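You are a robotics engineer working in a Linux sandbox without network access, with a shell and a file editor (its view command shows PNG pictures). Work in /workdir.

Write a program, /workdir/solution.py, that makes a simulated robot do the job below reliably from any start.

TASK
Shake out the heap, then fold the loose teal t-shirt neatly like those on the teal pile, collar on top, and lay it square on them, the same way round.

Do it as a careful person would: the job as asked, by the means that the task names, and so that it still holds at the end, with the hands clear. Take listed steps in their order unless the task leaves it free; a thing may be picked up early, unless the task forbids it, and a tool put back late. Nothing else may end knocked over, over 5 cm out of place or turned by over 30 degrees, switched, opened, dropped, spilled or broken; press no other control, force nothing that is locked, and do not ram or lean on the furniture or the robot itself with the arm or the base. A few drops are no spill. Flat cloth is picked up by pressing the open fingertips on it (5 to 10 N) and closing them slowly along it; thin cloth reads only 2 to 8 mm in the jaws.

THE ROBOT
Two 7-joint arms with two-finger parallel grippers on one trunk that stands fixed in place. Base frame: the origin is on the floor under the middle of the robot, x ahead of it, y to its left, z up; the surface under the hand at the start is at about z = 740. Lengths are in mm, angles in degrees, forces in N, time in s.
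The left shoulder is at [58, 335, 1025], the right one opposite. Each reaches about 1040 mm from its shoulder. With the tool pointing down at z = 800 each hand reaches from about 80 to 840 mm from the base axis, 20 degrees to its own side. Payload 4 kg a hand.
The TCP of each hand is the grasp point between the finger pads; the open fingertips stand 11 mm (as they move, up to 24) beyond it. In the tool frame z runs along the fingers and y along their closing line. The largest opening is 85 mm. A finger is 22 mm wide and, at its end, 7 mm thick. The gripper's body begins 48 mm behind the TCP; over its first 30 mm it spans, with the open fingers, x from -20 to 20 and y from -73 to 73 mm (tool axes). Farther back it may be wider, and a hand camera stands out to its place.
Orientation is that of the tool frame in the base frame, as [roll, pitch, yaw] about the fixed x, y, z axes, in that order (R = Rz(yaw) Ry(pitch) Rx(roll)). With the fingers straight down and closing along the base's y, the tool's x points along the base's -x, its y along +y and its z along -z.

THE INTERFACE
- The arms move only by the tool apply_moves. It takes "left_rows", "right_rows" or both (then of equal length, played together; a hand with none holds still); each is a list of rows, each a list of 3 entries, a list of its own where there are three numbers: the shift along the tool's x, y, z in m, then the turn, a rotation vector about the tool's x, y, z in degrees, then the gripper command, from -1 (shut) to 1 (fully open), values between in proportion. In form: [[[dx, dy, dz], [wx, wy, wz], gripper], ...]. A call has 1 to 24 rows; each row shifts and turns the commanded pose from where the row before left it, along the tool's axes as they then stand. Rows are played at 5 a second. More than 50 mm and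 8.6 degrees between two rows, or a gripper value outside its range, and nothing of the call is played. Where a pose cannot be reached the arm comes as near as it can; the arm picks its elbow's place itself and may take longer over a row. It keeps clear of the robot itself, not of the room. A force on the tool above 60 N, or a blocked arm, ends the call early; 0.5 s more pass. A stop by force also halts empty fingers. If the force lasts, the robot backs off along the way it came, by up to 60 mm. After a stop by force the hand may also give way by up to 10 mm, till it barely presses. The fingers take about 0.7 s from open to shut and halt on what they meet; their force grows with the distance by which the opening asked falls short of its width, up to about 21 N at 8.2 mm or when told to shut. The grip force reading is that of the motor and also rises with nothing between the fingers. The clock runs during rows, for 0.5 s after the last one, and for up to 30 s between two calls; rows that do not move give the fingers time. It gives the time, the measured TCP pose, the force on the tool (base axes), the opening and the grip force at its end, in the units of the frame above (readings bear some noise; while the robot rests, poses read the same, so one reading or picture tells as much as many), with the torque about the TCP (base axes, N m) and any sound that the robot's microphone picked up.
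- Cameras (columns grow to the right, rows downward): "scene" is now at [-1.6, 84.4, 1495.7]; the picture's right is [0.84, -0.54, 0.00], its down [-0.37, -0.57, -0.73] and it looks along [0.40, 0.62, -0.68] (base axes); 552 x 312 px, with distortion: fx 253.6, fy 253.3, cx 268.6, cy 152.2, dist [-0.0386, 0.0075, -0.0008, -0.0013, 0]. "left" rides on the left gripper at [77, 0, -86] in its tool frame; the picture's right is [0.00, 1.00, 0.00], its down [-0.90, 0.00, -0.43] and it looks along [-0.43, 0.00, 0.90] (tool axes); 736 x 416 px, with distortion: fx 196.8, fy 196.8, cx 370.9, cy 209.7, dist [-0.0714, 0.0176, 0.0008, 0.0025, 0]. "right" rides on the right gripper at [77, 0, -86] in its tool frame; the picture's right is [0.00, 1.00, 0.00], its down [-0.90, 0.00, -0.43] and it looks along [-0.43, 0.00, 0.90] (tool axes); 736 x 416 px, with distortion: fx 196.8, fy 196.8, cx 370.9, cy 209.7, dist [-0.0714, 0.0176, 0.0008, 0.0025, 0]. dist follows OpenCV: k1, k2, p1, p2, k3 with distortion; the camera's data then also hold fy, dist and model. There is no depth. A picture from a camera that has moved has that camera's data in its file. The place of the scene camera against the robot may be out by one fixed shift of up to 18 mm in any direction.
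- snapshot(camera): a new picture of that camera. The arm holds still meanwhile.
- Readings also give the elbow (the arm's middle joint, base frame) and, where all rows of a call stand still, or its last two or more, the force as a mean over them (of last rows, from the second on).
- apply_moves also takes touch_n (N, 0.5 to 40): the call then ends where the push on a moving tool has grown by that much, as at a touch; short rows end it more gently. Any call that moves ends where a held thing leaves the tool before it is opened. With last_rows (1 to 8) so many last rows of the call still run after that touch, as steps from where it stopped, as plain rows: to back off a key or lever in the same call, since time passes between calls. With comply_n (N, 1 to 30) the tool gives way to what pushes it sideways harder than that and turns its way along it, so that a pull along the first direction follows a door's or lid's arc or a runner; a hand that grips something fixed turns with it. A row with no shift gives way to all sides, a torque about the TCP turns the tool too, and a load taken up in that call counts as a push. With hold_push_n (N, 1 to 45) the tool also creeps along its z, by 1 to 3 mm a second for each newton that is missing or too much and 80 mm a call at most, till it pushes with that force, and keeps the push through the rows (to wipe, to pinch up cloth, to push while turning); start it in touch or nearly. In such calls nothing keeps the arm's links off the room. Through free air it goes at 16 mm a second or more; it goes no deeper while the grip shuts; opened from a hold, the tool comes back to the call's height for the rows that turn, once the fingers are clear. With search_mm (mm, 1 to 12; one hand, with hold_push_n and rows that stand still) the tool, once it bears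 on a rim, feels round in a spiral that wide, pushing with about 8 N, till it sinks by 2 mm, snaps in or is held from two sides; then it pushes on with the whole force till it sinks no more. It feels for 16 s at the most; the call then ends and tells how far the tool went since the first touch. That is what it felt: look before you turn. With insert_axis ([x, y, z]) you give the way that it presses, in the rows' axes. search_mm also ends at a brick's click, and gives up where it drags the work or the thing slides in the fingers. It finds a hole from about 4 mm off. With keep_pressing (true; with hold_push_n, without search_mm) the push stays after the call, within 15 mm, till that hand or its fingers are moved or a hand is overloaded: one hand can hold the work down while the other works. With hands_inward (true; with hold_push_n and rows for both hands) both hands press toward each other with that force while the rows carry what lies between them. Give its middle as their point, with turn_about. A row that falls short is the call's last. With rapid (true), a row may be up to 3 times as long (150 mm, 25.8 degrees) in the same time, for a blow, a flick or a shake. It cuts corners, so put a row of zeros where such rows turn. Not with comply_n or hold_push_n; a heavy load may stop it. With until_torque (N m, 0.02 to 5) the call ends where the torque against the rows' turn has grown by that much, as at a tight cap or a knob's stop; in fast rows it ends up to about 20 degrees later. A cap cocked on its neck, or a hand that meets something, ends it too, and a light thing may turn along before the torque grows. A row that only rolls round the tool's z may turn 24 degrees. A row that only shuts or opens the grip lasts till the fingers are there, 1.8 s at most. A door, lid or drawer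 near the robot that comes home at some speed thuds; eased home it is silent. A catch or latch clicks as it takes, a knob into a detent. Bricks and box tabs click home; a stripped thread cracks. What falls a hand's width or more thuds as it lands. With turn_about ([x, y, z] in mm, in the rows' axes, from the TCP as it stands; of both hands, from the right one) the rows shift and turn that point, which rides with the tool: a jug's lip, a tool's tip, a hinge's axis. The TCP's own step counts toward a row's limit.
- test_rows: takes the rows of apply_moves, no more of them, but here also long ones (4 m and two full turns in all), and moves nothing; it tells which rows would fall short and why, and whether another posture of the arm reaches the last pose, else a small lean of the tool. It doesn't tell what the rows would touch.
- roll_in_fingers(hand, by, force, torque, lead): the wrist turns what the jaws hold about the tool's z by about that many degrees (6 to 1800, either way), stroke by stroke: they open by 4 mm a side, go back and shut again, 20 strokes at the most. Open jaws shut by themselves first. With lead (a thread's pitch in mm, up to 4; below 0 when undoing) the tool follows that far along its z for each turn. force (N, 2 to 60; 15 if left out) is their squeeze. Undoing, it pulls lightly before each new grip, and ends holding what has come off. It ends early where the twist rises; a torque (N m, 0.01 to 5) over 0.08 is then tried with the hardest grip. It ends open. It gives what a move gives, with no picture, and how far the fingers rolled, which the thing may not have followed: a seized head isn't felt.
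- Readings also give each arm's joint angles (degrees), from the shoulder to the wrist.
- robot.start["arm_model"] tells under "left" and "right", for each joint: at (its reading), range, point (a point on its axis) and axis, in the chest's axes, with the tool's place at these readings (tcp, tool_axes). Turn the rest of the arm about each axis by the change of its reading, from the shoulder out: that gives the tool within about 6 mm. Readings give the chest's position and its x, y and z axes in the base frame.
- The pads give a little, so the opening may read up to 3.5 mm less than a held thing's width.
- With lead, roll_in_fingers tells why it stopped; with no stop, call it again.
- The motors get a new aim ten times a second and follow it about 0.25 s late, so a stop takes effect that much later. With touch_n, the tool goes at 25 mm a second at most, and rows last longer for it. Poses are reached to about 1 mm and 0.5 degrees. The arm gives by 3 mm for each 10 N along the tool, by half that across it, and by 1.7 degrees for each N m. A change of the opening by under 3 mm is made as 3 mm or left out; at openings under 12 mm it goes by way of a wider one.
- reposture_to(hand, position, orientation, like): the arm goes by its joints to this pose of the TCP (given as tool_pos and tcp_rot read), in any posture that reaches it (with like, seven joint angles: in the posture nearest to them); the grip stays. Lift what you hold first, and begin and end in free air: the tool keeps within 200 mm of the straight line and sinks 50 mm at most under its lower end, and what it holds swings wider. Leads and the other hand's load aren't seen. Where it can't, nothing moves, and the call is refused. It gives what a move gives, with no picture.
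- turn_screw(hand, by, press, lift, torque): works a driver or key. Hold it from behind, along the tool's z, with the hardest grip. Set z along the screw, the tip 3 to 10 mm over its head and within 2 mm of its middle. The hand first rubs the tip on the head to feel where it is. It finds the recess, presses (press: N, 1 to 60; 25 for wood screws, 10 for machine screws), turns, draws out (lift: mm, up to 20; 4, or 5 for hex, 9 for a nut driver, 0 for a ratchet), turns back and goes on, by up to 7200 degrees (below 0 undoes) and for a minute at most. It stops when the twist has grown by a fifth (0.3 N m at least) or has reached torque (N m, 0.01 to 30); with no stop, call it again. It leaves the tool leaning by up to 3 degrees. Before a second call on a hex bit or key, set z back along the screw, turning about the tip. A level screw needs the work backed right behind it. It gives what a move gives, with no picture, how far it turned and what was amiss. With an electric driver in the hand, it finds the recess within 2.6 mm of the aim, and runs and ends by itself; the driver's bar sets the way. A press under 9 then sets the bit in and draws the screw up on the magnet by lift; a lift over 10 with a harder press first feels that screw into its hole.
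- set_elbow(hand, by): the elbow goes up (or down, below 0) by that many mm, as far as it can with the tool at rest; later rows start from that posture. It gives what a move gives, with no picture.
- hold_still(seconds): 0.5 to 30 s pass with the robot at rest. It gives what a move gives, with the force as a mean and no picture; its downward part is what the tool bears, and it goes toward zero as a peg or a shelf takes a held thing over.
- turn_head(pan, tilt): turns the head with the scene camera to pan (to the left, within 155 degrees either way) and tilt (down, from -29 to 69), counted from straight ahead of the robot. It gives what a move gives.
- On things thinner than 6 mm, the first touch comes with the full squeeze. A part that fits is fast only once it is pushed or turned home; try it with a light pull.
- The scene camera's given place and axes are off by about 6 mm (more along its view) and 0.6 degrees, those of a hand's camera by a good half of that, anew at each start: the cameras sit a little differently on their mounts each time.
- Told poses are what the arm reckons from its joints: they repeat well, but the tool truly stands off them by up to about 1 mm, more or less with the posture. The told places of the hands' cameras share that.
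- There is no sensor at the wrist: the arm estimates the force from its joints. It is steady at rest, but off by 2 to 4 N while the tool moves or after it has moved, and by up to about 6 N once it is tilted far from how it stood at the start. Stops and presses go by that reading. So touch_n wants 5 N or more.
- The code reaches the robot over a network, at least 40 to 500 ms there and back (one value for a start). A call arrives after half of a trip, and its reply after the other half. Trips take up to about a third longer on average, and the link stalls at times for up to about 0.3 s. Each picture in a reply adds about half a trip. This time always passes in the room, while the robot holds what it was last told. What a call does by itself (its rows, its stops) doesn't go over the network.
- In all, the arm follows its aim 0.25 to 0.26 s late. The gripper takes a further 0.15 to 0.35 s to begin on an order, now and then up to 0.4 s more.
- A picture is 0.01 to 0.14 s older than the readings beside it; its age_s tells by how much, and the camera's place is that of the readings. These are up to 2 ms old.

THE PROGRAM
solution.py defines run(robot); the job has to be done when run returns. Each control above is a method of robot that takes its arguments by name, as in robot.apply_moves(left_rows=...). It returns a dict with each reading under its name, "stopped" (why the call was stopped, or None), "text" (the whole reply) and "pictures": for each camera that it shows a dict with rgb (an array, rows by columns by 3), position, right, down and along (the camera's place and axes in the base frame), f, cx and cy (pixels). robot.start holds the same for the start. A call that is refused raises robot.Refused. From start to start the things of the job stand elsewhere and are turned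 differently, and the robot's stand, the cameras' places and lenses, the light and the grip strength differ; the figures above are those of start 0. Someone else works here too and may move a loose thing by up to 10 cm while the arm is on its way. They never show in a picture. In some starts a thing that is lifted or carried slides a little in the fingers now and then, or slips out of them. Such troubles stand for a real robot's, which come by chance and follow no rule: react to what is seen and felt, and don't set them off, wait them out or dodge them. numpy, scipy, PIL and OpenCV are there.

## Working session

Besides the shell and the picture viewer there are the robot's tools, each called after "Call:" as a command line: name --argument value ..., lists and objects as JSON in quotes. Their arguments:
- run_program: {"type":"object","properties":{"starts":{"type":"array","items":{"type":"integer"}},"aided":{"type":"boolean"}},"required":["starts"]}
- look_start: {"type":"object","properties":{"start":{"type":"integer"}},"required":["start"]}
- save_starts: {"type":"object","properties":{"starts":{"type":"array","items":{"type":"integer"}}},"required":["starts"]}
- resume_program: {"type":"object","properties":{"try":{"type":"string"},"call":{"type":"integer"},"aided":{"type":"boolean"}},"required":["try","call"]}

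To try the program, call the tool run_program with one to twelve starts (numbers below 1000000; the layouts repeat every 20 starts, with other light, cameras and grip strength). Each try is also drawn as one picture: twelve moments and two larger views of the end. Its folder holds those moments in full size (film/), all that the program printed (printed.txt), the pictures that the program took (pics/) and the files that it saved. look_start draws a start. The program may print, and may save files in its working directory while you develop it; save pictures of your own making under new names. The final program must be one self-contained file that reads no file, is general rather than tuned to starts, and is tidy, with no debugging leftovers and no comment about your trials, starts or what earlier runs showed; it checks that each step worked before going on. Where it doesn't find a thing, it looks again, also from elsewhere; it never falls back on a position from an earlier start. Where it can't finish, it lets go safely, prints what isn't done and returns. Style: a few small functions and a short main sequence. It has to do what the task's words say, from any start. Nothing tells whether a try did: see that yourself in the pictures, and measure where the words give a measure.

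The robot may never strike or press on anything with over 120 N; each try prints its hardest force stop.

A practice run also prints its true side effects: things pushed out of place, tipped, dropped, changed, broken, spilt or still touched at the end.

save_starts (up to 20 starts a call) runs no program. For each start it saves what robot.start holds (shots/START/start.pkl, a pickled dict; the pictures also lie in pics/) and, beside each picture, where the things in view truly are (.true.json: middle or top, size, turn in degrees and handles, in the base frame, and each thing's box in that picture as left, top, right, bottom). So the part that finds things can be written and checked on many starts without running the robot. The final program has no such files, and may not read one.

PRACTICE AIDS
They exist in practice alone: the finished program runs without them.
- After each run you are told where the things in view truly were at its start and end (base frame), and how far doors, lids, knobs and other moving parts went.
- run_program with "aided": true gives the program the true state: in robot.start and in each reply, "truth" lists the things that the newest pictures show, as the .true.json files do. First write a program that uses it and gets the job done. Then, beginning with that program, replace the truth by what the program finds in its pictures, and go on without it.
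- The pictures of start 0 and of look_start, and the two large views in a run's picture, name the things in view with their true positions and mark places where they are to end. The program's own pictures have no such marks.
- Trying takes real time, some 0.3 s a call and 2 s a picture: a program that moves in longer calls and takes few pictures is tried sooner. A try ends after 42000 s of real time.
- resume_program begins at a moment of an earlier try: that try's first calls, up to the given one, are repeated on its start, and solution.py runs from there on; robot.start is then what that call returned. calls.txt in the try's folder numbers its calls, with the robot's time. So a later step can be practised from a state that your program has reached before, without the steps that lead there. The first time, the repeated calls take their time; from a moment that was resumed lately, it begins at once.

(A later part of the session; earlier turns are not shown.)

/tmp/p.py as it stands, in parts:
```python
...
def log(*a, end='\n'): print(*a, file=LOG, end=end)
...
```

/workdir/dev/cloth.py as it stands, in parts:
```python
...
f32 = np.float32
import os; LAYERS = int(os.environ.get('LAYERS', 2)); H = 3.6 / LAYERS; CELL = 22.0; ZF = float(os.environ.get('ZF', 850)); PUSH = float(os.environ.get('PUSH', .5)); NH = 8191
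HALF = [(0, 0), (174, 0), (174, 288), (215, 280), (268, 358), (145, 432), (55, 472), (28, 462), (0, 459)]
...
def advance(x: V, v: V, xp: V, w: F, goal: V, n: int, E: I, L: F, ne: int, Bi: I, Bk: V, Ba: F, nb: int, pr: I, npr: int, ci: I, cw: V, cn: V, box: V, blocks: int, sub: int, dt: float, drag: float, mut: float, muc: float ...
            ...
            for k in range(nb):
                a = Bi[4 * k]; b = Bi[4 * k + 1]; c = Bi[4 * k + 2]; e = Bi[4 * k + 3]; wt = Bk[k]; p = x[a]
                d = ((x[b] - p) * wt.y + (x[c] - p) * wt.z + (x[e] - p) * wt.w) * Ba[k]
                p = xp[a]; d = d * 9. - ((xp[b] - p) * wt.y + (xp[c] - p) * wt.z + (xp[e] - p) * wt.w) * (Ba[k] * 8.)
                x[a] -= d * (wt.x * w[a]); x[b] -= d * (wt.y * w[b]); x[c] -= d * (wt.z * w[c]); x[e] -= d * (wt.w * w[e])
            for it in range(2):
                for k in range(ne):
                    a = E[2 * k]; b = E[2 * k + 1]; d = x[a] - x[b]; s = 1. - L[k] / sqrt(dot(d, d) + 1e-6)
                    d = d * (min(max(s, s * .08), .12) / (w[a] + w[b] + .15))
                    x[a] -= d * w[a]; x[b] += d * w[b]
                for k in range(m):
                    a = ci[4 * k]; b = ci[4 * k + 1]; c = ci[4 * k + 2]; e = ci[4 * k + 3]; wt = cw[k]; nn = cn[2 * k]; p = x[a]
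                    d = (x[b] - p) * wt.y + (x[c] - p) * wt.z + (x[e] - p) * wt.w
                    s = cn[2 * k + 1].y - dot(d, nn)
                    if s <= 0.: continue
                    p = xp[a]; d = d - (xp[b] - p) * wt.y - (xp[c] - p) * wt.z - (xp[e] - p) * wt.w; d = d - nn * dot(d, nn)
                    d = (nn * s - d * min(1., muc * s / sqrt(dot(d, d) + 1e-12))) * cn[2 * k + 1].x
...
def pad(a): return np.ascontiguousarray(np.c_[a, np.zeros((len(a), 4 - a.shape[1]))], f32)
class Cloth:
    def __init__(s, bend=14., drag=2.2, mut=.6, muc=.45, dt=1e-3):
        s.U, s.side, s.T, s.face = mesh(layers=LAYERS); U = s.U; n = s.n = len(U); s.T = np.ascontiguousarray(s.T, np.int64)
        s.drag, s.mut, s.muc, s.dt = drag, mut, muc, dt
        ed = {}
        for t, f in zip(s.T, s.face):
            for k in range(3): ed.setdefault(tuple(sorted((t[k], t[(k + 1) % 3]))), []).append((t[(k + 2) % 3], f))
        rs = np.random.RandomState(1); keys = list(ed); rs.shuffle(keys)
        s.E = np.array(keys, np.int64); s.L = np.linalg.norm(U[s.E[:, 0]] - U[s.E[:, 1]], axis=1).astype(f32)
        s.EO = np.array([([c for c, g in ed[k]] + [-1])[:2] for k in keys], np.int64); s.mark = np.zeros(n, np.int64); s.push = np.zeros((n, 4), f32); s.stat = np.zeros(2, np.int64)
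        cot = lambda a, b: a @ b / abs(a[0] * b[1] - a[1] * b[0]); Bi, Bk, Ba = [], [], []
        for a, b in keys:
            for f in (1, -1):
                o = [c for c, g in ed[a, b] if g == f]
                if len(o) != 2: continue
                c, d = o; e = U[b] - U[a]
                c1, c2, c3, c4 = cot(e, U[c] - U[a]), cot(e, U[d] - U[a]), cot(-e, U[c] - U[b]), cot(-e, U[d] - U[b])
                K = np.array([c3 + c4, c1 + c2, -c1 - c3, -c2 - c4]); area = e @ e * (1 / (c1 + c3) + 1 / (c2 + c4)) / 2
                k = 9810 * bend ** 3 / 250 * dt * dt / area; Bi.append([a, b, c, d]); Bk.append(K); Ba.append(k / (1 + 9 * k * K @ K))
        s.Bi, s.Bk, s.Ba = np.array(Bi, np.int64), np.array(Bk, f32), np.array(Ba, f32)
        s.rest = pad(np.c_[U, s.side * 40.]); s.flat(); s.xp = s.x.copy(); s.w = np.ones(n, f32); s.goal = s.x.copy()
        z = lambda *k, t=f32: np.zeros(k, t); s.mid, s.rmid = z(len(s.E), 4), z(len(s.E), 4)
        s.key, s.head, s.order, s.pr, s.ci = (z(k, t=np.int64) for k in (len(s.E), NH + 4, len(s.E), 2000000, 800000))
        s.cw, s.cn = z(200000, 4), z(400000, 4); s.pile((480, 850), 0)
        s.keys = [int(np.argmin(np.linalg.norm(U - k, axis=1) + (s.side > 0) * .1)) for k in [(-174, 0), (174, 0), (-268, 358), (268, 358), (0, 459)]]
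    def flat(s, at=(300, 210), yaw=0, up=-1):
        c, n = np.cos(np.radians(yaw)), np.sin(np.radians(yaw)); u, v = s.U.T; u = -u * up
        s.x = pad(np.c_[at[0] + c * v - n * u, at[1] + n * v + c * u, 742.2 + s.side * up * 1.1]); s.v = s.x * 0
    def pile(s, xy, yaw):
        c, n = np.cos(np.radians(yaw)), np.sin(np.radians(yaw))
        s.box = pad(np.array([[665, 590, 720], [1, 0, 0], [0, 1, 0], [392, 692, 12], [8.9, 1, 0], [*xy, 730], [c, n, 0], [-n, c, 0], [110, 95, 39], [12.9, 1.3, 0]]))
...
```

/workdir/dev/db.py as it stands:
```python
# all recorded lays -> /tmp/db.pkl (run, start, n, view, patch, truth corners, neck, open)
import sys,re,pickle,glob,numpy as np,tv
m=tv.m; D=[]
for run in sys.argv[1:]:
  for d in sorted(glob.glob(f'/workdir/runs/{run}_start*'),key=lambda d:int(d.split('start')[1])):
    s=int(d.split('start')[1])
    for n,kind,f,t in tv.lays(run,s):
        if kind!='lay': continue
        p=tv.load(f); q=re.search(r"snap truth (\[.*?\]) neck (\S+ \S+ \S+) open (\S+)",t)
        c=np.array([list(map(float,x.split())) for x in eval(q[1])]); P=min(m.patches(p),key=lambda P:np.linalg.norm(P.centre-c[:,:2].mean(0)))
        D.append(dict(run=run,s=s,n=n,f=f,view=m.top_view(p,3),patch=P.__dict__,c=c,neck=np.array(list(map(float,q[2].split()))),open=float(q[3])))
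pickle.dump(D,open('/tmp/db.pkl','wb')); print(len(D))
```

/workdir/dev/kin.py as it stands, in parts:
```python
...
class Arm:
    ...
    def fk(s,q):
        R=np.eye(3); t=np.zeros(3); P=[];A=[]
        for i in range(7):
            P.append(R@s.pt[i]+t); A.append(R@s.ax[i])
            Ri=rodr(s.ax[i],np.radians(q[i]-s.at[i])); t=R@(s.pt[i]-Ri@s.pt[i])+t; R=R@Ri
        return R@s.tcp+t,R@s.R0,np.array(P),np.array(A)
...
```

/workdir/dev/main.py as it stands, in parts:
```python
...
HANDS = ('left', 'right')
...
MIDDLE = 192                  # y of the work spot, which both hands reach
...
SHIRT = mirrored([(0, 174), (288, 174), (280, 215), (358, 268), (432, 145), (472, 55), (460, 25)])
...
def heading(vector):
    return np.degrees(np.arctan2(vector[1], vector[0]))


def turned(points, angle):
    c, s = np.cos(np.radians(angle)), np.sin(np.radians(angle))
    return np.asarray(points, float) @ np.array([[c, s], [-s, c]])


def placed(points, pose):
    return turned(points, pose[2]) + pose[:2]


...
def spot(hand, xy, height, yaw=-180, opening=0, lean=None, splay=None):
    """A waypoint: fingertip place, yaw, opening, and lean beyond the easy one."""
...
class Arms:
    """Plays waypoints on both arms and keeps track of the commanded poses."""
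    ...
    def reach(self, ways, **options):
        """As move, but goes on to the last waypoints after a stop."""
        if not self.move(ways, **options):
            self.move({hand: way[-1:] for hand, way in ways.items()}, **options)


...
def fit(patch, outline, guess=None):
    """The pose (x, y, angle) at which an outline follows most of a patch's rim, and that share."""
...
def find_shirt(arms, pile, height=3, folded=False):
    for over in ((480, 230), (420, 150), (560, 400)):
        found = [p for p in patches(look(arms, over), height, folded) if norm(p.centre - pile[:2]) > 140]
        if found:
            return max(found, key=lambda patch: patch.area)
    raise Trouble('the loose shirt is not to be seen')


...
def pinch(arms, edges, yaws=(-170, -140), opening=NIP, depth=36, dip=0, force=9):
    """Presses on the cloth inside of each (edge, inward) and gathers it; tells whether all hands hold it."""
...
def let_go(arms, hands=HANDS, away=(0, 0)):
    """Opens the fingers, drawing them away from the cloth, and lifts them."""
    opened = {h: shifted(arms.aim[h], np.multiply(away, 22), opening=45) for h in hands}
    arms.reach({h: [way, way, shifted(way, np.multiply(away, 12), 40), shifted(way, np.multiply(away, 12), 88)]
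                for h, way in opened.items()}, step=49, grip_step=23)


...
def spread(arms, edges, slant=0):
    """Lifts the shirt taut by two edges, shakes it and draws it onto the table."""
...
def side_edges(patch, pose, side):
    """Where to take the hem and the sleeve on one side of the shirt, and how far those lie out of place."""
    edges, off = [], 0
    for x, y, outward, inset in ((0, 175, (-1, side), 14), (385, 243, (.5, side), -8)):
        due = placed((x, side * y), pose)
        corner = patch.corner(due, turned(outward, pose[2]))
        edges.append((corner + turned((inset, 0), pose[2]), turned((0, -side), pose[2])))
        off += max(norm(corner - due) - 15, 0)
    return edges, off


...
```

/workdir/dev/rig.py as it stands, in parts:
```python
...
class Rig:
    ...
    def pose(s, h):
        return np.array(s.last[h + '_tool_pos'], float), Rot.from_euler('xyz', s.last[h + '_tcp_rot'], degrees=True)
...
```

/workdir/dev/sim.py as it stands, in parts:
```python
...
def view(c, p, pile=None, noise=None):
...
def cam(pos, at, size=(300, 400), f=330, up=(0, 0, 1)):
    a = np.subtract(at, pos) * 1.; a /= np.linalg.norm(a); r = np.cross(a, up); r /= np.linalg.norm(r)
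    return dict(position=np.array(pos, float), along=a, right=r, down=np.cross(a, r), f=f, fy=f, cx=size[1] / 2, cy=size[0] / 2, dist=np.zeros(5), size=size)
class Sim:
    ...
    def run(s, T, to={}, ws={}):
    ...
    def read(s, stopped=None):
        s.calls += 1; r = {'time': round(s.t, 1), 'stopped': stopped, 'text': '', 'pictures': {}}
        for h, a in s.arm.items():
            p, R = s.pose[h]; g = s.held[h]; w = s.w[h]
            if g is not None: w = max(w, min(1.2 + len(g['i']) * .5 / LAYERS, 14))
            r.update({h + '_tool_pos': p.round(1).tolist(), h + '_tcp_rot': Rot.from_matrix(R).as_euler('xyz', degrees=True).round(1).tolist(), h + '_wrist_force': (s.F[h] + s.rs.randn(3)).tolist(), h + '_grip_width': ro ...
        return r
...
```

View /tmp/a.jpg

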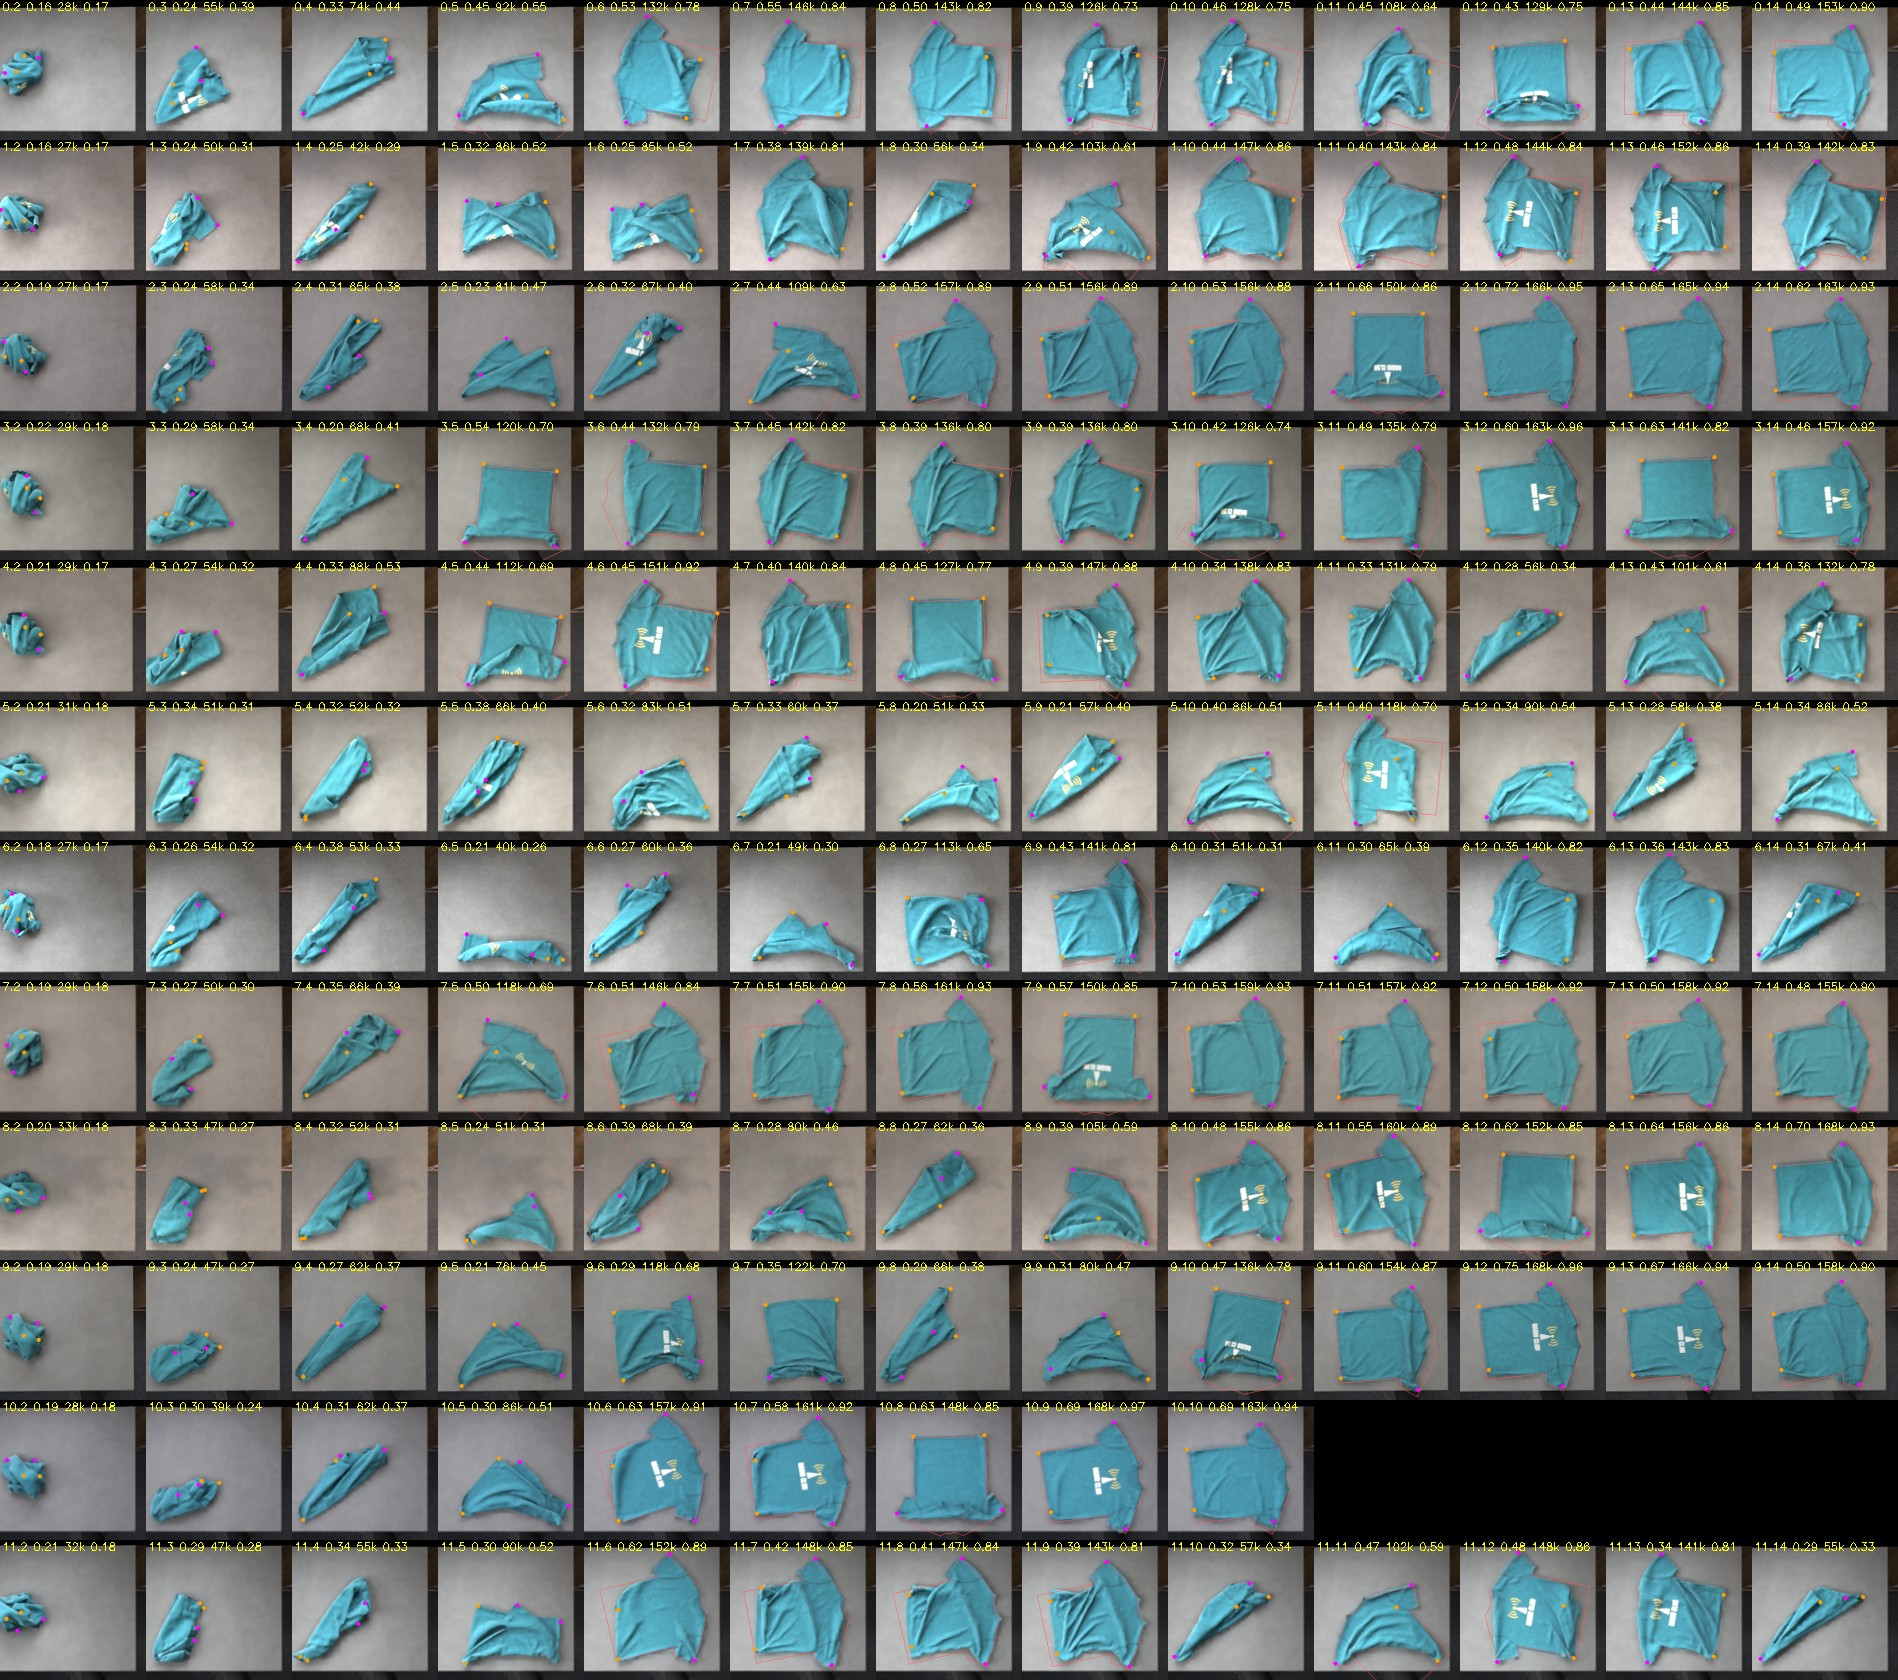

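```bash
cd /workdir/dev; cat e1.py e2.py; cat > ac.py <<'E'
import re,glob,numpy as np
from kin import Arm
A={h:Arm(h) for h in ('left','right')}
def segd(a,b,c,d):
    t=np.linspace(0,1,21)[:,None]; return np.linalg.norm((a+(b-a)*t)[:,None]-(c+(d-c)*t)[None],axis=2).min()
def caps(h,q):
    p,R,P,_=A[h].fk(np.array(q,float)); return [(P[1],P[3],'upper'),(P[3],P[5],'fore'),(P[5],p-R[:,2]*75,'hand'),(p-R[:,2]*60,p+R[:,2]*15,'fing'),(p+R@[30,0,-90],p+R@[77,0,-86],'cam')],P
def gap(ql,qr):
    L,Pl=caps('left',ql); R,Pr=caps('right',qr); return sorted((round(segd(a,b,c,d)),n,k) for a,b,n in L for c,d,k in R),Pl,Pr
if __name__=='__main__':
  import sys
  rows=[]
  for f in sorted(glob.glob('/workdir/runs/%s_start*/log.txt'%sys.argv[1])):
    T=open(f).read().split('\n')
    for l,nx in zip(T,T[1:]):
        q=re.findall(r'\| [LR] (\S+ \S+ \S+) .*? q ((?:-?\d+ ){7})',l)
        if len(q)==2:
            g,Pl,Pr=gap(*[list(map(float,x[1].split())) for x in q]); rows.append((g[0][0],f.split('/')[-2][4:],l.split()[0],g[:2],'STOP' if 'meet' in nx else 'leant' if 'leant' in nx else '',q[0][0],q[1][0],Pl[3].round(),Pr[3].round()))
  seen=set()
  for r in sorted(rows,key=lambda r:r[0]):
    k=(r[1],r[0]//6,r[3][0][1:],r[4])
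    if k in seen or (r[0]>165 and not r[4]): continue
    seen.add(k); print(*r[1:])
E
python ac.py 010 | cut -c1-190 | head -50; python -c "
from kin import *
a=Arm('left');print(a.fk(np.zeros(7))[2].round(), a.fk(np.zeros(7))[0].round(), a.rng)"
```

```text
import sys,os
from sim import *
import main as M
from main import *
def trial(tilt=0,square=1,shake=1,stretch=1,inset=34,cls=1,seed=0,hold='HS',end=345,X=880,slant=10,dy=0,sp=60):
    s=Sim(seed,heap=False); s.warn=lambda *a:0
    s.c.flat((530,180-240*cls),90*cls,1); arms=Arms(s); pile=np.r_[s.pile[0],0]
    patch=find_shirt(arms,pile); pose,_=fit(patch,SHIRT); side=-cls
    corners=side_corners(patch,pose,side); edges=[(c,patch.inward(c)) for c in corners]
    if square: edges=[(c+turned((dx,0),pose[2]),turned((0,-side),pose[2])) for c,dx in zip(corners,(14,-8))]
    sh=share_out(edges,lambda e:e[0]); pinch(arms,sh,depth=inset); sl=1 if sh['left'] is edges[1] else -1
    left,right=arms.aim['left'][:2],arms.aim['right'][:2]
    pose=np.array([*(left+right)/2,(heading(left-right)+90)%360-180]); span=norm(left-right)*stretch; yaw={h:arms.aim[h][3]-pose[2] for h in HANDS}
    def go(path,**o):
        arms.reach({h:[spot(h,placed((0,k*span/2*np.cos(np.radians(t))),np.array([x,y,a])),z+k*sl*span/2*np.sin(np.radians(t)),np.clip(yaw[h]+a,-300,-60)) for x,y,a,z,t in path] for h,k in (('left',1),('right',-1))},**o)
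    high=np.array([690,180,0]); go([(*(pose+(high-pose)*f),30+490*f**.7,tilt*f) for f in (.2,.45,.7,1)])
    if shake: go([(*(high+(x,0,0)),520+x/3,tilt) for x in (-110,0,-110,0)],step=125)
    p=cam((1500,180,1050),(690,180,1050),(260,260),330); im1=view(s.c,p)
    y=180-36*sl; a=slant*sl; go([(X,y-dy*sl,a,470,tilt),(X,y-dy*sl,a,460,tilt),(end+110,y,a,50,0),(end,y,a,12,0)],step=sp); print(arms.aim['left'].round(),arms.aim['right'].round()); let_go(arms,HANDS,(-1,0)); s.run(.5)
    im=view(s.c,cam((540,180,2000),(540,180,740),(260,260),520,(1,0,0)))
    return np.vstack([im1,im])
V=eval(sys.argv[2]); o=[]
for v in V:
    im=trial(**v); cv2.putText(im,' '.join('%s%s'%(k[:3],x) for k,x in v.items()),(3,14),0,.45,(255,255,0)); o.append(im)
cv2.imwrite('/tmp/b%s.jpg'%sys.argv[1],np.hstack(o)[...,::-1])
import sys,os,copy
os.environ['FLAT']='1'
from sim import *
import main as M
from main import *
n=int(sys.argv[1]); s=Sim(n); s.warn=lambda *a:0; arms=Arms(s); pile=np.r_[s.pile[0],0]; c=s.c; o=[]
def pic(t): im=view(c,cam((520,150,2000),(520,150,740),(220,320),680,(1,0,0))); cv2.putText(im,t,(3,14),0,.45,(255,255,0)); o.append(im)
patch=find_shirt(arms,pile); pose,_=fit(patch,SHIRT); far=1 if pose[2]<0 else -1
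for side in (far,-far): fold_side(arms,patch,pose,side)
patch=find_shirt(arms,pile,8); pose,_=fit(patch,STRIP,pose); x=c.x.copy(); pic('strip'); print(np.ptp(local(patch.rim,pose),axis=0))
for M.SHAPE,M.RISE in ((0,.85),(.5,.92),(1,.92),(1,1),(2,1)):
    c.x[:]=x; c.v[:]=0; fold_half(arms,patch,pose); s.run(.5)
    pick=lambda u,v:int(c.x[np.argmin(np.linalg.norm(c.U-(u,v),axis=1)),1])
    pic('%s %s hem %d neck %d fold %d'%(M.SHAPE,M.RISE,pick(0,0),pick(0,467),c.x[:,1].max()))
cv2.imwrite('/tmp/b%d.jpg'%n,np.hstack(o)[...,::-1])
start2 c172 [(48, 'cam', 'hand'), (70, 'cam', 'fing')]  589 145 805 741 146 826 [ 360.  305. 1319.] [ 364. -116. 1222.]
start10 c104 [(58, 'upper', 'fore'), (58, 'upper', 'hand')] STOP 535 435 785 350 399 856 [ 349.  549. 1239.] [  79.   52. 1201.]
start10 c110 [(60, 'upper', 'fore'), (60, 'upper', 'hand')] STOP 535 435 793 350 402 858 [ 346.  546. 1245.] [  79.   52. 1201.]
start2 c170 [(65, 'cam', 'hand'), (95, 'cam', 'fing')] STOP 419 212 1009 573 218 997 [ 163.  350. 1432.] [ 274. -101. 1305.]
start2 c174 [(66, 'cam', 'hand'), (75, 'cam', 'fing')] STOP 615 134 822 772 134 863 [ 370.  304. 1309.] [ 368. -128. 1228.]
start2 c168 [(71, 'cam', 'hand'), (92, 'cam', 'fing')]  427 174 959 585 211 956 [ 186.  309. 1426.] [ 281. -101. 1300.]
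start9 c142 [(75, 'upper', 'fore'), (75, 'upper', 'hand')]  548 429 798 359 402 796 [ 350.  534. 1251.] [ 106.   58. 1181.]
start8 c168 [(76, 'cam', 'hand'), (92, 'cam', 'fing')]  430 206 972 594 205 969 [ 207.  375. 1417.] [ 269.  -82. 1293.]
start9 c168 [(76, 'cam', 'hand'), (96, 'cam', 'fing')]  411 173 949 575 205 948 [ 116.  184. 1416.] [ 276.  -90. 1294.]
start10 c113 [(80, 'upper', 'hand'), (98, 'upper', 'fore')]  536 427 873 352 401 942 [ 322.  537. 1282.] [  78.   27. 1246.]
start2 c142 [(84, 'upper', 'fore'), (84, 'upper', 'hand')]  556 436 797 372 407 797 [ 353.  536. 1245.] [  73.   69. 1159.]
start10 c106 [(85, 'upper', 'hand'), (100, 'upper', 'fore')]  537 427 874 352 398 940 [ 325.  532. 1282.] [  78.   28. 1246.]
start9 c145 [(88, 'upper', 'fore'), (88, 'upper', 'hand')]  550 409 792 369 385 792 [ 357.  524. 1251.] [ 113.   57. 1181.]
start9 c144 [(96, 'upper', 'fore'), (96, 'upper', 'hand')]  550 411 770 370 386 770 [ 367.  522. 1239.] [ 114.   62. 1168.]
start2 c143 [(97, 'upper', 'fore'), (99, 'upper', 'hand')]  556 437 767 372 407 767 [ 366.  537. 1226.] [  73.   75. 1138.]
start4 c54 [(99, 'upper', 'fore'), (99, 'upper', 'hand')] leant 760 267 799 312 332 798 [ 438.  432. 1180.] [ 124.   37. 1220.]
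start4 c55 [(99, 'upper', 'fore'), (99, 'upper', 'hand')]  760 266 767 312 330 767 [ 445.  434. 1159.] [ 125.   44. 1207.]
start8 c142 [(100, 'upper', 'fore'), (100, 'upper', 'hand')]  599 423 798 412 407 796 [ 385.  526. 1207.] [ 108.   70. 1146.]
start4 c56 [(106, 'upper', 'fore'), (106, 'upper', 'hand')]  743 254 767 328 317 768 [ 447.  427. 1159.] [ 138.   41. 1207.]
start2 c165 [(108, 'cam', 'hand'), (114, 'fore', 'fore')]  458 6 795 623 50 795 [ 294.  148. 1323.] [ 356. -122. 1241.]
start4 c57 [(109, 'upper', 'fore'), (109, 'upper', 'hand')]  742 254 791 327 316 791 [ 442.  426. 1173.] [ 137.   35. 1220.]
start9 c162 [(109, 'fore', 'fore'), (109, 'hand', 'fore')] STOP 447 48 885 605 -2 865 [ 252.  234. 1387.] [ 317.  -91. 1257.]
start9 c165 [(109, 'fore', 'fore'), (110, 'cam', 'hand')]  441 19 791 610 58 788 [ 162.   53. 1325.] [ 341.  -85. 1221.]
start2 c162 [(110, 'fore', 'fore'), (110, 'hand', 'fore')] STOP 469 74 906 614 -4 871 [ 264.  246. 1383.] [ 318.  -91. 1257.]
start8 c143 [(110, 'upper', 'fore'), (111, 'upper', 'hand')]  599 424 768 413 407 768 [ 393.  531. 1187.] [ 108.   74. 1132.]
start2 c164 [(115, 'cam', 'hand'), (120, 'fore', 'fore')]  458 6 772 624 51 773 [ 299.  137. 1313.] [ 365. -123. 1228.]
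start8 c162 [(115, 'fore', 'fore'), (115, 'hand', 'fore')] STOP 440 28 876 617 -8 852 [ 305.  238. 1354.] [ 354. -124. 1245.]
start9 c164 [(115, 'cam', 'hand'), (115, 'fore', 'fore')]  441 19 770 612 56 772 [ 172.   41. 1309.] [ 343.  -83. 1214.]
start9 c163 [(116, 'cam', 'hand'), (117, 'fore', 'fore')] STOP 447 42 877 607 2 848 [ 256.  228. 1383.] [ 336. -114. 1258.]
start8 c164 [(125, 'cam', 'hand'), (127, 'cam', 'fing')]  440 22 773 613 28 773 [ 335.  185. 1309.] [ 363. -101. 1207.]
start8 c163 [(127, 'cam', 'hand'), (130, 'fore', 'fore')]  444 -12 765 615 -6 764 [ 339.  163. 1292.] [ 368. -114. 1214.]
start2 c163 [(128, 'cam', 'hand'), (145, 'fore', 'fore')] STOP 469 74 906 617 -2 857 [ 264.  246. 1383.] [ 349. -149. 1271.]
start8 c165 [(129, 'fore', 'fore'), (130, 'cam', 'hand')]  439 22 795 613 28 795 [ 328.  195. 1320.] [ 357. -105. 1220.]
start0 c97 [(137, 'hand', 'fore'), (138, 'fore', 'fore')]  344 282 792 692 161 792 [ 275.  266. 1381.] [ 222.   47. 1121.]
start0 c96 [(142, 'hand', 'fore'), (144, 'fore', 'fore')]  344 281 768 692 161 768 [ 293.  264. 1369.] [ 223.   51. 1100.]
start9 c47 [(142, 'fore', 'fore'), (142, 'fore', 'hand')]  694 57 792 363 31 791 [ 402.  162. 1204.] [ 123.  -15. 1297.]
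start0 c94 [(144, 'hand', 'fore'), (149, 'fore', 'fore')]  350 302 795 690 182 798 [ 272.  283. 1385.] [ 216.   51. 1114.]
start7 c45 [(146, 'cam', 'cam'), (194, 'hand', 'cam')]  322 338 768 330 27 766 [ 322.  345. 1353.] [ 198.  -83. 1336.]
start9 c46 [(148, 'fore', 'fore'), (148, 'fore', 'hand')]  694 56 768 363 31 770 [ 407.  159. 1191.] [ 126.   -2. 1280.]
start7 c44 [(151, 'cam', 'cam'), (198, 'hand', 'cam')]  324 339 797 330 26 795 [ 303.  362. 1367.] [ 182.  -93. 1351.]
start0 c54 [(153, 'fore', 'hand'), (153, 'hand', 'hand')]  308 291 798 361 5 795 [ 211.  139. 1368.] [ 185.  -88. 1345.]
start0 c55 [(154, 'fore', 'fore'), (154, 'fore', 'hand')]  307 291 768 362 6 766 [ 229.  116. 1345.] [ 196.  -75. 1331.]
start7 c47 [(156, 'cam', 'cam'), (202, 'hand', 'cam')]  340 346 793 350 32 790 [ 297.  361. 1371.] [ 197.  -95. 1346.]
start9 c44 [(157, 'fore', 'fore'), (157, 'fore', 'hand')]  707 42 799 346 15 795 [ 399.  156. 1204.] [ 106.  -17. 1303.]
start0 c95 [(160, 'hand', 'fore'), (163, 'fore', 'fore')]  349 303 768 692 180 768 [ 298.  285. 1369.] [ 223.   51. 1100.]
start4 c37 [(162, 'hand', 'fore'), (162, 'hand', 'hand')]  314 370 791 653 263 791 [ 283.  417. 1371.] [ 207.   51. 1129.]
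start9 c45 [(163, 'fore', 'fore'), (163, 'fore', 'hand')]  706 42 768 347 18 768 [ 404.  153. 1191.] [ 118.  -10. 1292.]
start9 c147 [(163, 'fing', 'fing'), (195, 'hand', 'fing')]  623 36 783 458 -15 781 [ 444.  269. 1186.] [ 265. -153. 1347.]
start2 c149 [(164, 'fing', 'fing'), (197, 'hand', 'fing')]  640 31 866 478 -22 866 [ 433.  258. 1206.] [ 230. -185. 1381.]
start8 c172 [(164, 'cam', 'fing'), (169, 'cam', 'hand')]  501 496 819 499 314 819 [ 216.  672. 1215.] [ 221.   14. 1206.]
[[  60.  330.  896.]
 [  60.  335. 1025.]
 [  60.  342. 1235.]
 [  60.  335. 1446.]
 [  60.  329. 1654.]
 [  60.  329. 1760.]
 [  60.  329. 1927.]] [  60.  329. 2069.] [[-175.  175.]
 [-126.  126.]
 [-175.  175.]
 [   2.  145.]
 [-175.  175.]
 [-117.  117.]
 [-175.  175.]]
```

```bash
cd /workdir/dev
sed -i 's/((0, 175, (-1, side), 14), (385, 243, (.5, side), -8))/((0, 174, (-1, side), 14), (358, 268, (0, side), 0))/' main.py
cat > e1.py <<'E'
import sys,os
from sim import *
import main as M
from main import *
def area(s):
    im=np.zeros((500,500),np.uint8)
    for t in np.int32((s.c.x[s.c.T,:2]-(100,-300))/2*8): cv2.fillConvexPoly(im,t,1,8,3)
    return im.sum()*4/173000
def trial(n=3,span=0,seed=0,**kw):
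    s=Sim(seed,heap=False,**kw); s.warn=lambda *a:0
    s.c.flat((530,180-240),90,-1); arms=Arms(s); pile=np.r_[s.pile[0],0]; o=[]
    for k in range(n):
        patch=find_shirt(arms,pile); pose,_=fit(patch,SHIRT); edges=side_edges(patch,pose,1)[0][::-1]
        spread(arms,edges,10); s.run(.5)
        im=view(s.c,cam((540,180,2000),(540,180,740),(230,230),460,(1,0,0))); cv2.putText(im,'%.2f %d %s'%(area(s),norm(edges[0][0]-edges[1][0]),kw),(3,14),0,.4,(255,255,0)); o.append(im)
    return np.hstack(o)
if __name__=='__main__':
    cv2.imwrite('/tmp/b%s.jpg'%sys.argv[1],np.vstack([trial(**v) for v in eval(sys.argv[2])])[...,::-1])
E
cat cat.sh; (LAYERS=2 python e1.py 0 "[dict(),dict(muc=.9)]" & LAYERS=2 python e1.py 1 "[dict(muc=.9,mut=.35),dict(bend=11,muc=.9,mut=.4)]"; wait) ; python -c "
import cv2,numpy as np
cv2.imwrite('/tmp/a.jpg',np.hstack([cv2.imread('/tmp/b%d.jpg'%i) for i in (0,1)]))"
```

```text
python -c "
import cv2,numpy as np,sys; L=[cv2.imread('/tmp/b%s.jpg'%k) for k in sys.argv[1:]]; w=max(l.shape[1] for l in L); im=np.vstack([np.pad(l,((0,0),(0,w-l.shape[1]),(0,0))) for l in L]); k=min(1,1800/w); cv2.imwrite('/tmp/a.jpg',cv2.resize(im,None,fx=k,fy=k,interpolation=3))" "$@"
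```

View /tmp/a.jpg

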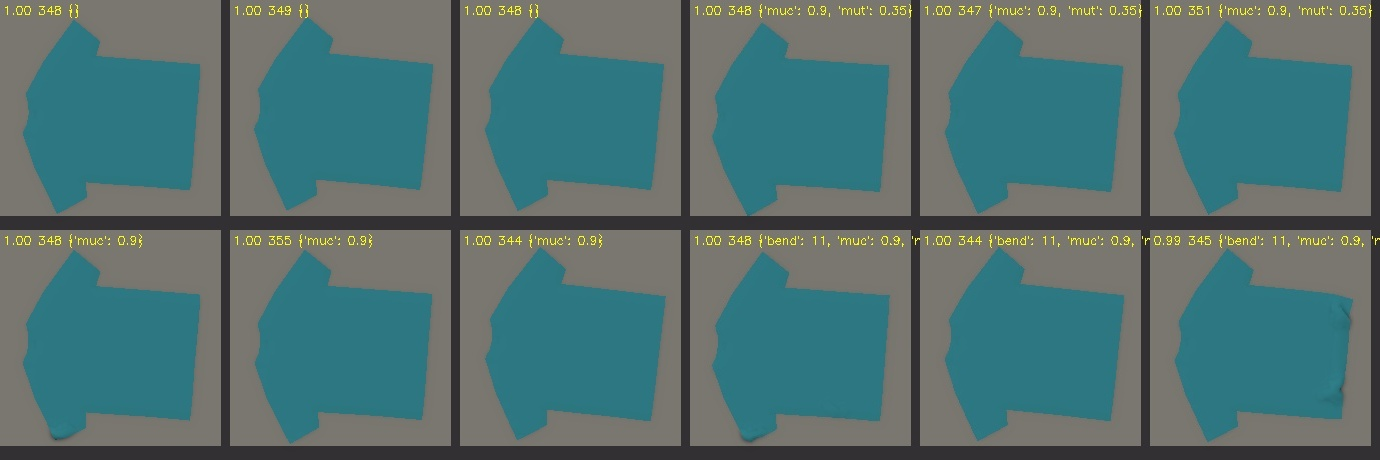

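```bash
cd /workdir/dev; python - <<'E'
s=open('cloth.py').read()
s=s.replace("d = d * (min(max(s, s * .08), .12) / (w[a] + w[b] + .15))","d = d * (min(max(s, s * SQ) + max(s - .06, 0.) * HARD, .12 * (1. + HARD)) / (w[a] + w[b] + SOFT))")
s=s.replace("NH = 8191","NH = 8191; SOFT = float(os.environ.get('SOFT', .15)); SQ = float(os.environ.get('SQ', .08)); HARD = float(os.environ.get('HARD', 0))")
open('cloth.py','w').write(s)
E
time (LAYERS=2 python e1.py 0 "[dict(bend=8,muc=.8,mut=.5),dict(bend=6,muc=.8,mut=.5)]" & SOFT=3 SQ=.5 LAYERS=2 python e1.py 1 "[dict(bend=10,muc=.8,mut=.5),dict(bend=7,muc=.8,mut=.5)]"; wait) ; python -c "
import cv2,numpy as np
cv2.imwrite('/tmp/a.jpg',np.hstack([cv2.imread('/tmp/b%d.jpg'%i) for i in (0,1)]))"
```

```text
real	1m38.424s
user	3m13.021s
sys	0m0.260s
```

View /tmp/a.jpg

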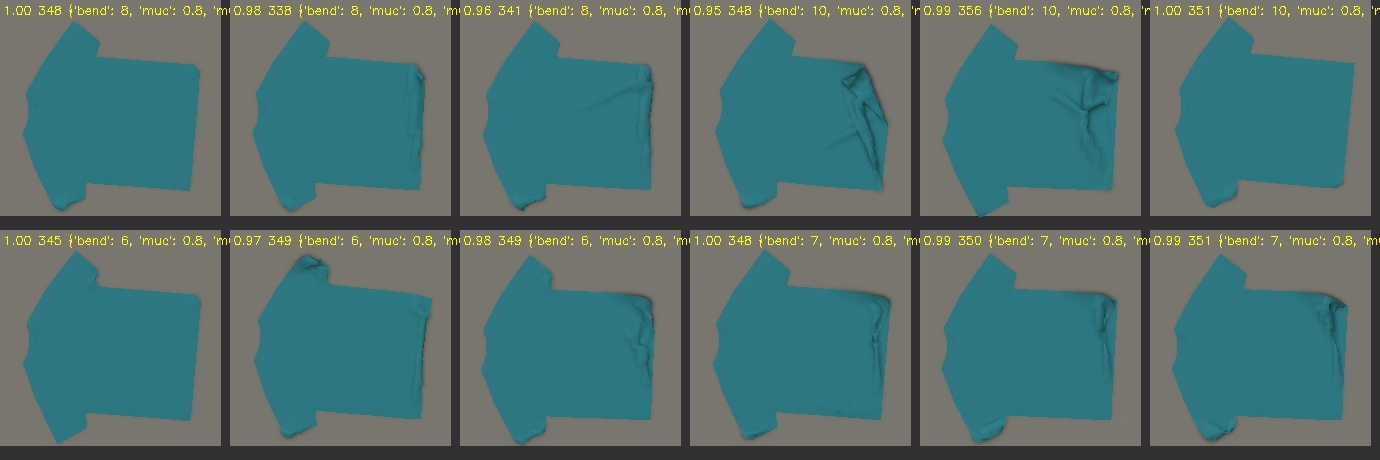

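```bash
cd /workdir/dev; sed -i "s/def __init__(s, bend=14., drag=2.2, mut=.6, muc=.45/def __init__(s, bend=8., drag=2.2, mut=.5, muc=.8/; s/os.environ.get('SOFT', .15)/os.environ.get('SOFT', 1.)/; s/os.environ.get('SQ', .08)/os.environ.get('SQ', .3)/" cloth.py
cat > e1.py <<'E'
import sys,os
from sim import *
import main as M
from main import *
def area(s):
    im=np.zeros((500,500),np.uint8)
    for t in np.int32((s.c.x[s.c.T,:2]-(100,-300))/2*8): cv2.fillConvexPoly(im,t,1,8,3)
    return im.sum()*4/173000
def core(s):
    c=s.c; k=abs(c.U[:,0])<176; X=c.x[k,:2]-c.x[k,:2].mean(0); U=c.U[k]-c.U[k].mean(0); u,_,v=np.linalg.svd(U.T@X); e=norm(U@u@v-X,axis=1); return np.sqrt((e**2).mean())
def trial(n=3,span=0,rise=0,slant=10,S=(358,268),H=14,sp=60,shake=1,X=880,seed=0,dy=0,low=50,up=1):
    kw={k:v for k,v in locals().items() if v!=trial.__defaults__[trial.__code__.co_varnames.index(k)]}
    s=Sim(seed,heap=False); s.warn=lambda *a:0
    s.c.flat((530,180-240),90,up); arms=Arms(s); pile=np.r_[s.pile[0],0]; o=[]; E=[]
    for k in range(n):
        patch=find_shirt(arms,pile); pose,_=fit(patch,SHIRT); side=1 if k%2 else -1
        edges=side_edges(patch,pose,side)[0][::-1]
        if S!=(358,268): q=placed((S[0],S[1]*side),pose); edges[0]=(patch.rim[norm(patch.rim-q,axis=1).argmin()],edges[0][1])
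        edges[1]=(edges[1][0]+turned((H-14,0),pose[2]),edges[1][1])
        skew=(heading(edges[0][0]-edges[1][0])+90)%360-180
        pinch(arms,edges,(skew/2-175,skew/2-140)); left,right=arms.aim['left'][:2],arms.aim['right'][:2]
        p0=np.array([*(left+right)/2,(heading(left-right)+90)%360-180]); w0=norm(left-right); w=span or w0; yaw={h:arms.aim[h][3]-p0[2] for h in HANDS}
        def go(path,**o): arms.reach({h:[spot(h,placed((0,k*np.sqrt(w*w-r*r)/2),np.array([x,y,a])),z+k*r/2,yaw[h]+a) for x,y,a,z,w,r in path] for h,k in (('left',1),('right',-1))},**o)
        high=np.array([720,MIDDLE,0]); go([(*(p0+(high-p0)*f),30+480*f**.7,w0+(w-w0)*f,rise*f) for f in (.2,.45,.7,1)])
        if shake: go([(*(high+(x,0,0)),510+x/3,w,rise) for x in (-110,0,-110,0)],step=125)
        if k==0: o.append(view(s.c,cam((1500,190,1030),(720,190,1030),(200,200),250)))
        y=MIDDLE-36; go([(X,y+dy,slant,470,w,rise),(X,y+dy,slant,460,w,rise),(455,y,slant,low,w,rise/4),(345,y,slant,12,w,0)],step=sp); let_go(arms,HANDS,(-1,0)); s.run(.5)
        im=view(s.c,cam((540,180,2000),(540,180,740),(200,200),400,(1,0,0))); E.append(core(s)); cv2.putText(im,'%.2f %.0f w%d'%(area(s),E[-1],w0),(3,14),0,.4,(255,255,0)); o.append(im)
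    cv2.putText(o[0],' '.join('%s%s'%(k[:2],x) for k,x in kw.items()),(3,14),0,.38,(255,255,0)); print(kw,np.round(E),flush=True)
    return np.hstack(o)
if __name__=='__main__':
    cv2.imwrite('/tmp/b%s.jpg'%sys.argv[1],np.vstack([trial(**v) for v in eval(sys.argv[2])])[...,::-1])
E
cat > two.sh <<'E'
# two.sh script "listA" "listB"
cd /workdir/dev; python $1 0 "$2" & python $1 1 "$3"; wait
python -c "
import cv2,numpy as np
L=[cv2.imread('/tmp/b%d.jpg'%i) for i in (0,1)]; h=max(l.shape[0] for l in L); im=np.hstack([np.pad(l,((0,h-l.shape[0]),(0,6),(0,0))) for l in L]); k=min(1,1900/im.shape[1]); cv2.imwrite('/tmp/a.jpg',cv2.resize(im,None,fx=k,fy=k,interpolation=3))"
E
time sh two.sh e1.py "[dict(),dict(span=320),dict(span=365),dict(span=385),dict(span=365,H=5)]" "[dict(span=365,rise=50),dict(span=365,rise=95),dict(span=365,slant=18),dict(span=365,slant=18,rise=70),dict(span=400,S=(395,205),slant=5)]"
```

```text
{} [1. 1. 2.]
{'span': 365, 'rise': 50} [1. 1. 1.]
{'span': 365, 'rise': 95} [1. 3. 2.]
{'span': 320} [8. 4. 6.]
{'span': 365, 'slant': 18} [ 3. 32. 15.]
{'span': 365} [1. 1. 3.]
{'span': 365, 'rise': 70, 'slant': 18} [ 8. 14.  5.]
{'span': 385} [ 3. 12.  3.]
{'span': 400, 'slant': 5, 'S': (395, 205)} [1. 2. 4.]
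{'span': 365, 'H': 5} [1. 2. 2.]
real	3m57.418s
user	7m44.851s
sys	0m0.464s
```

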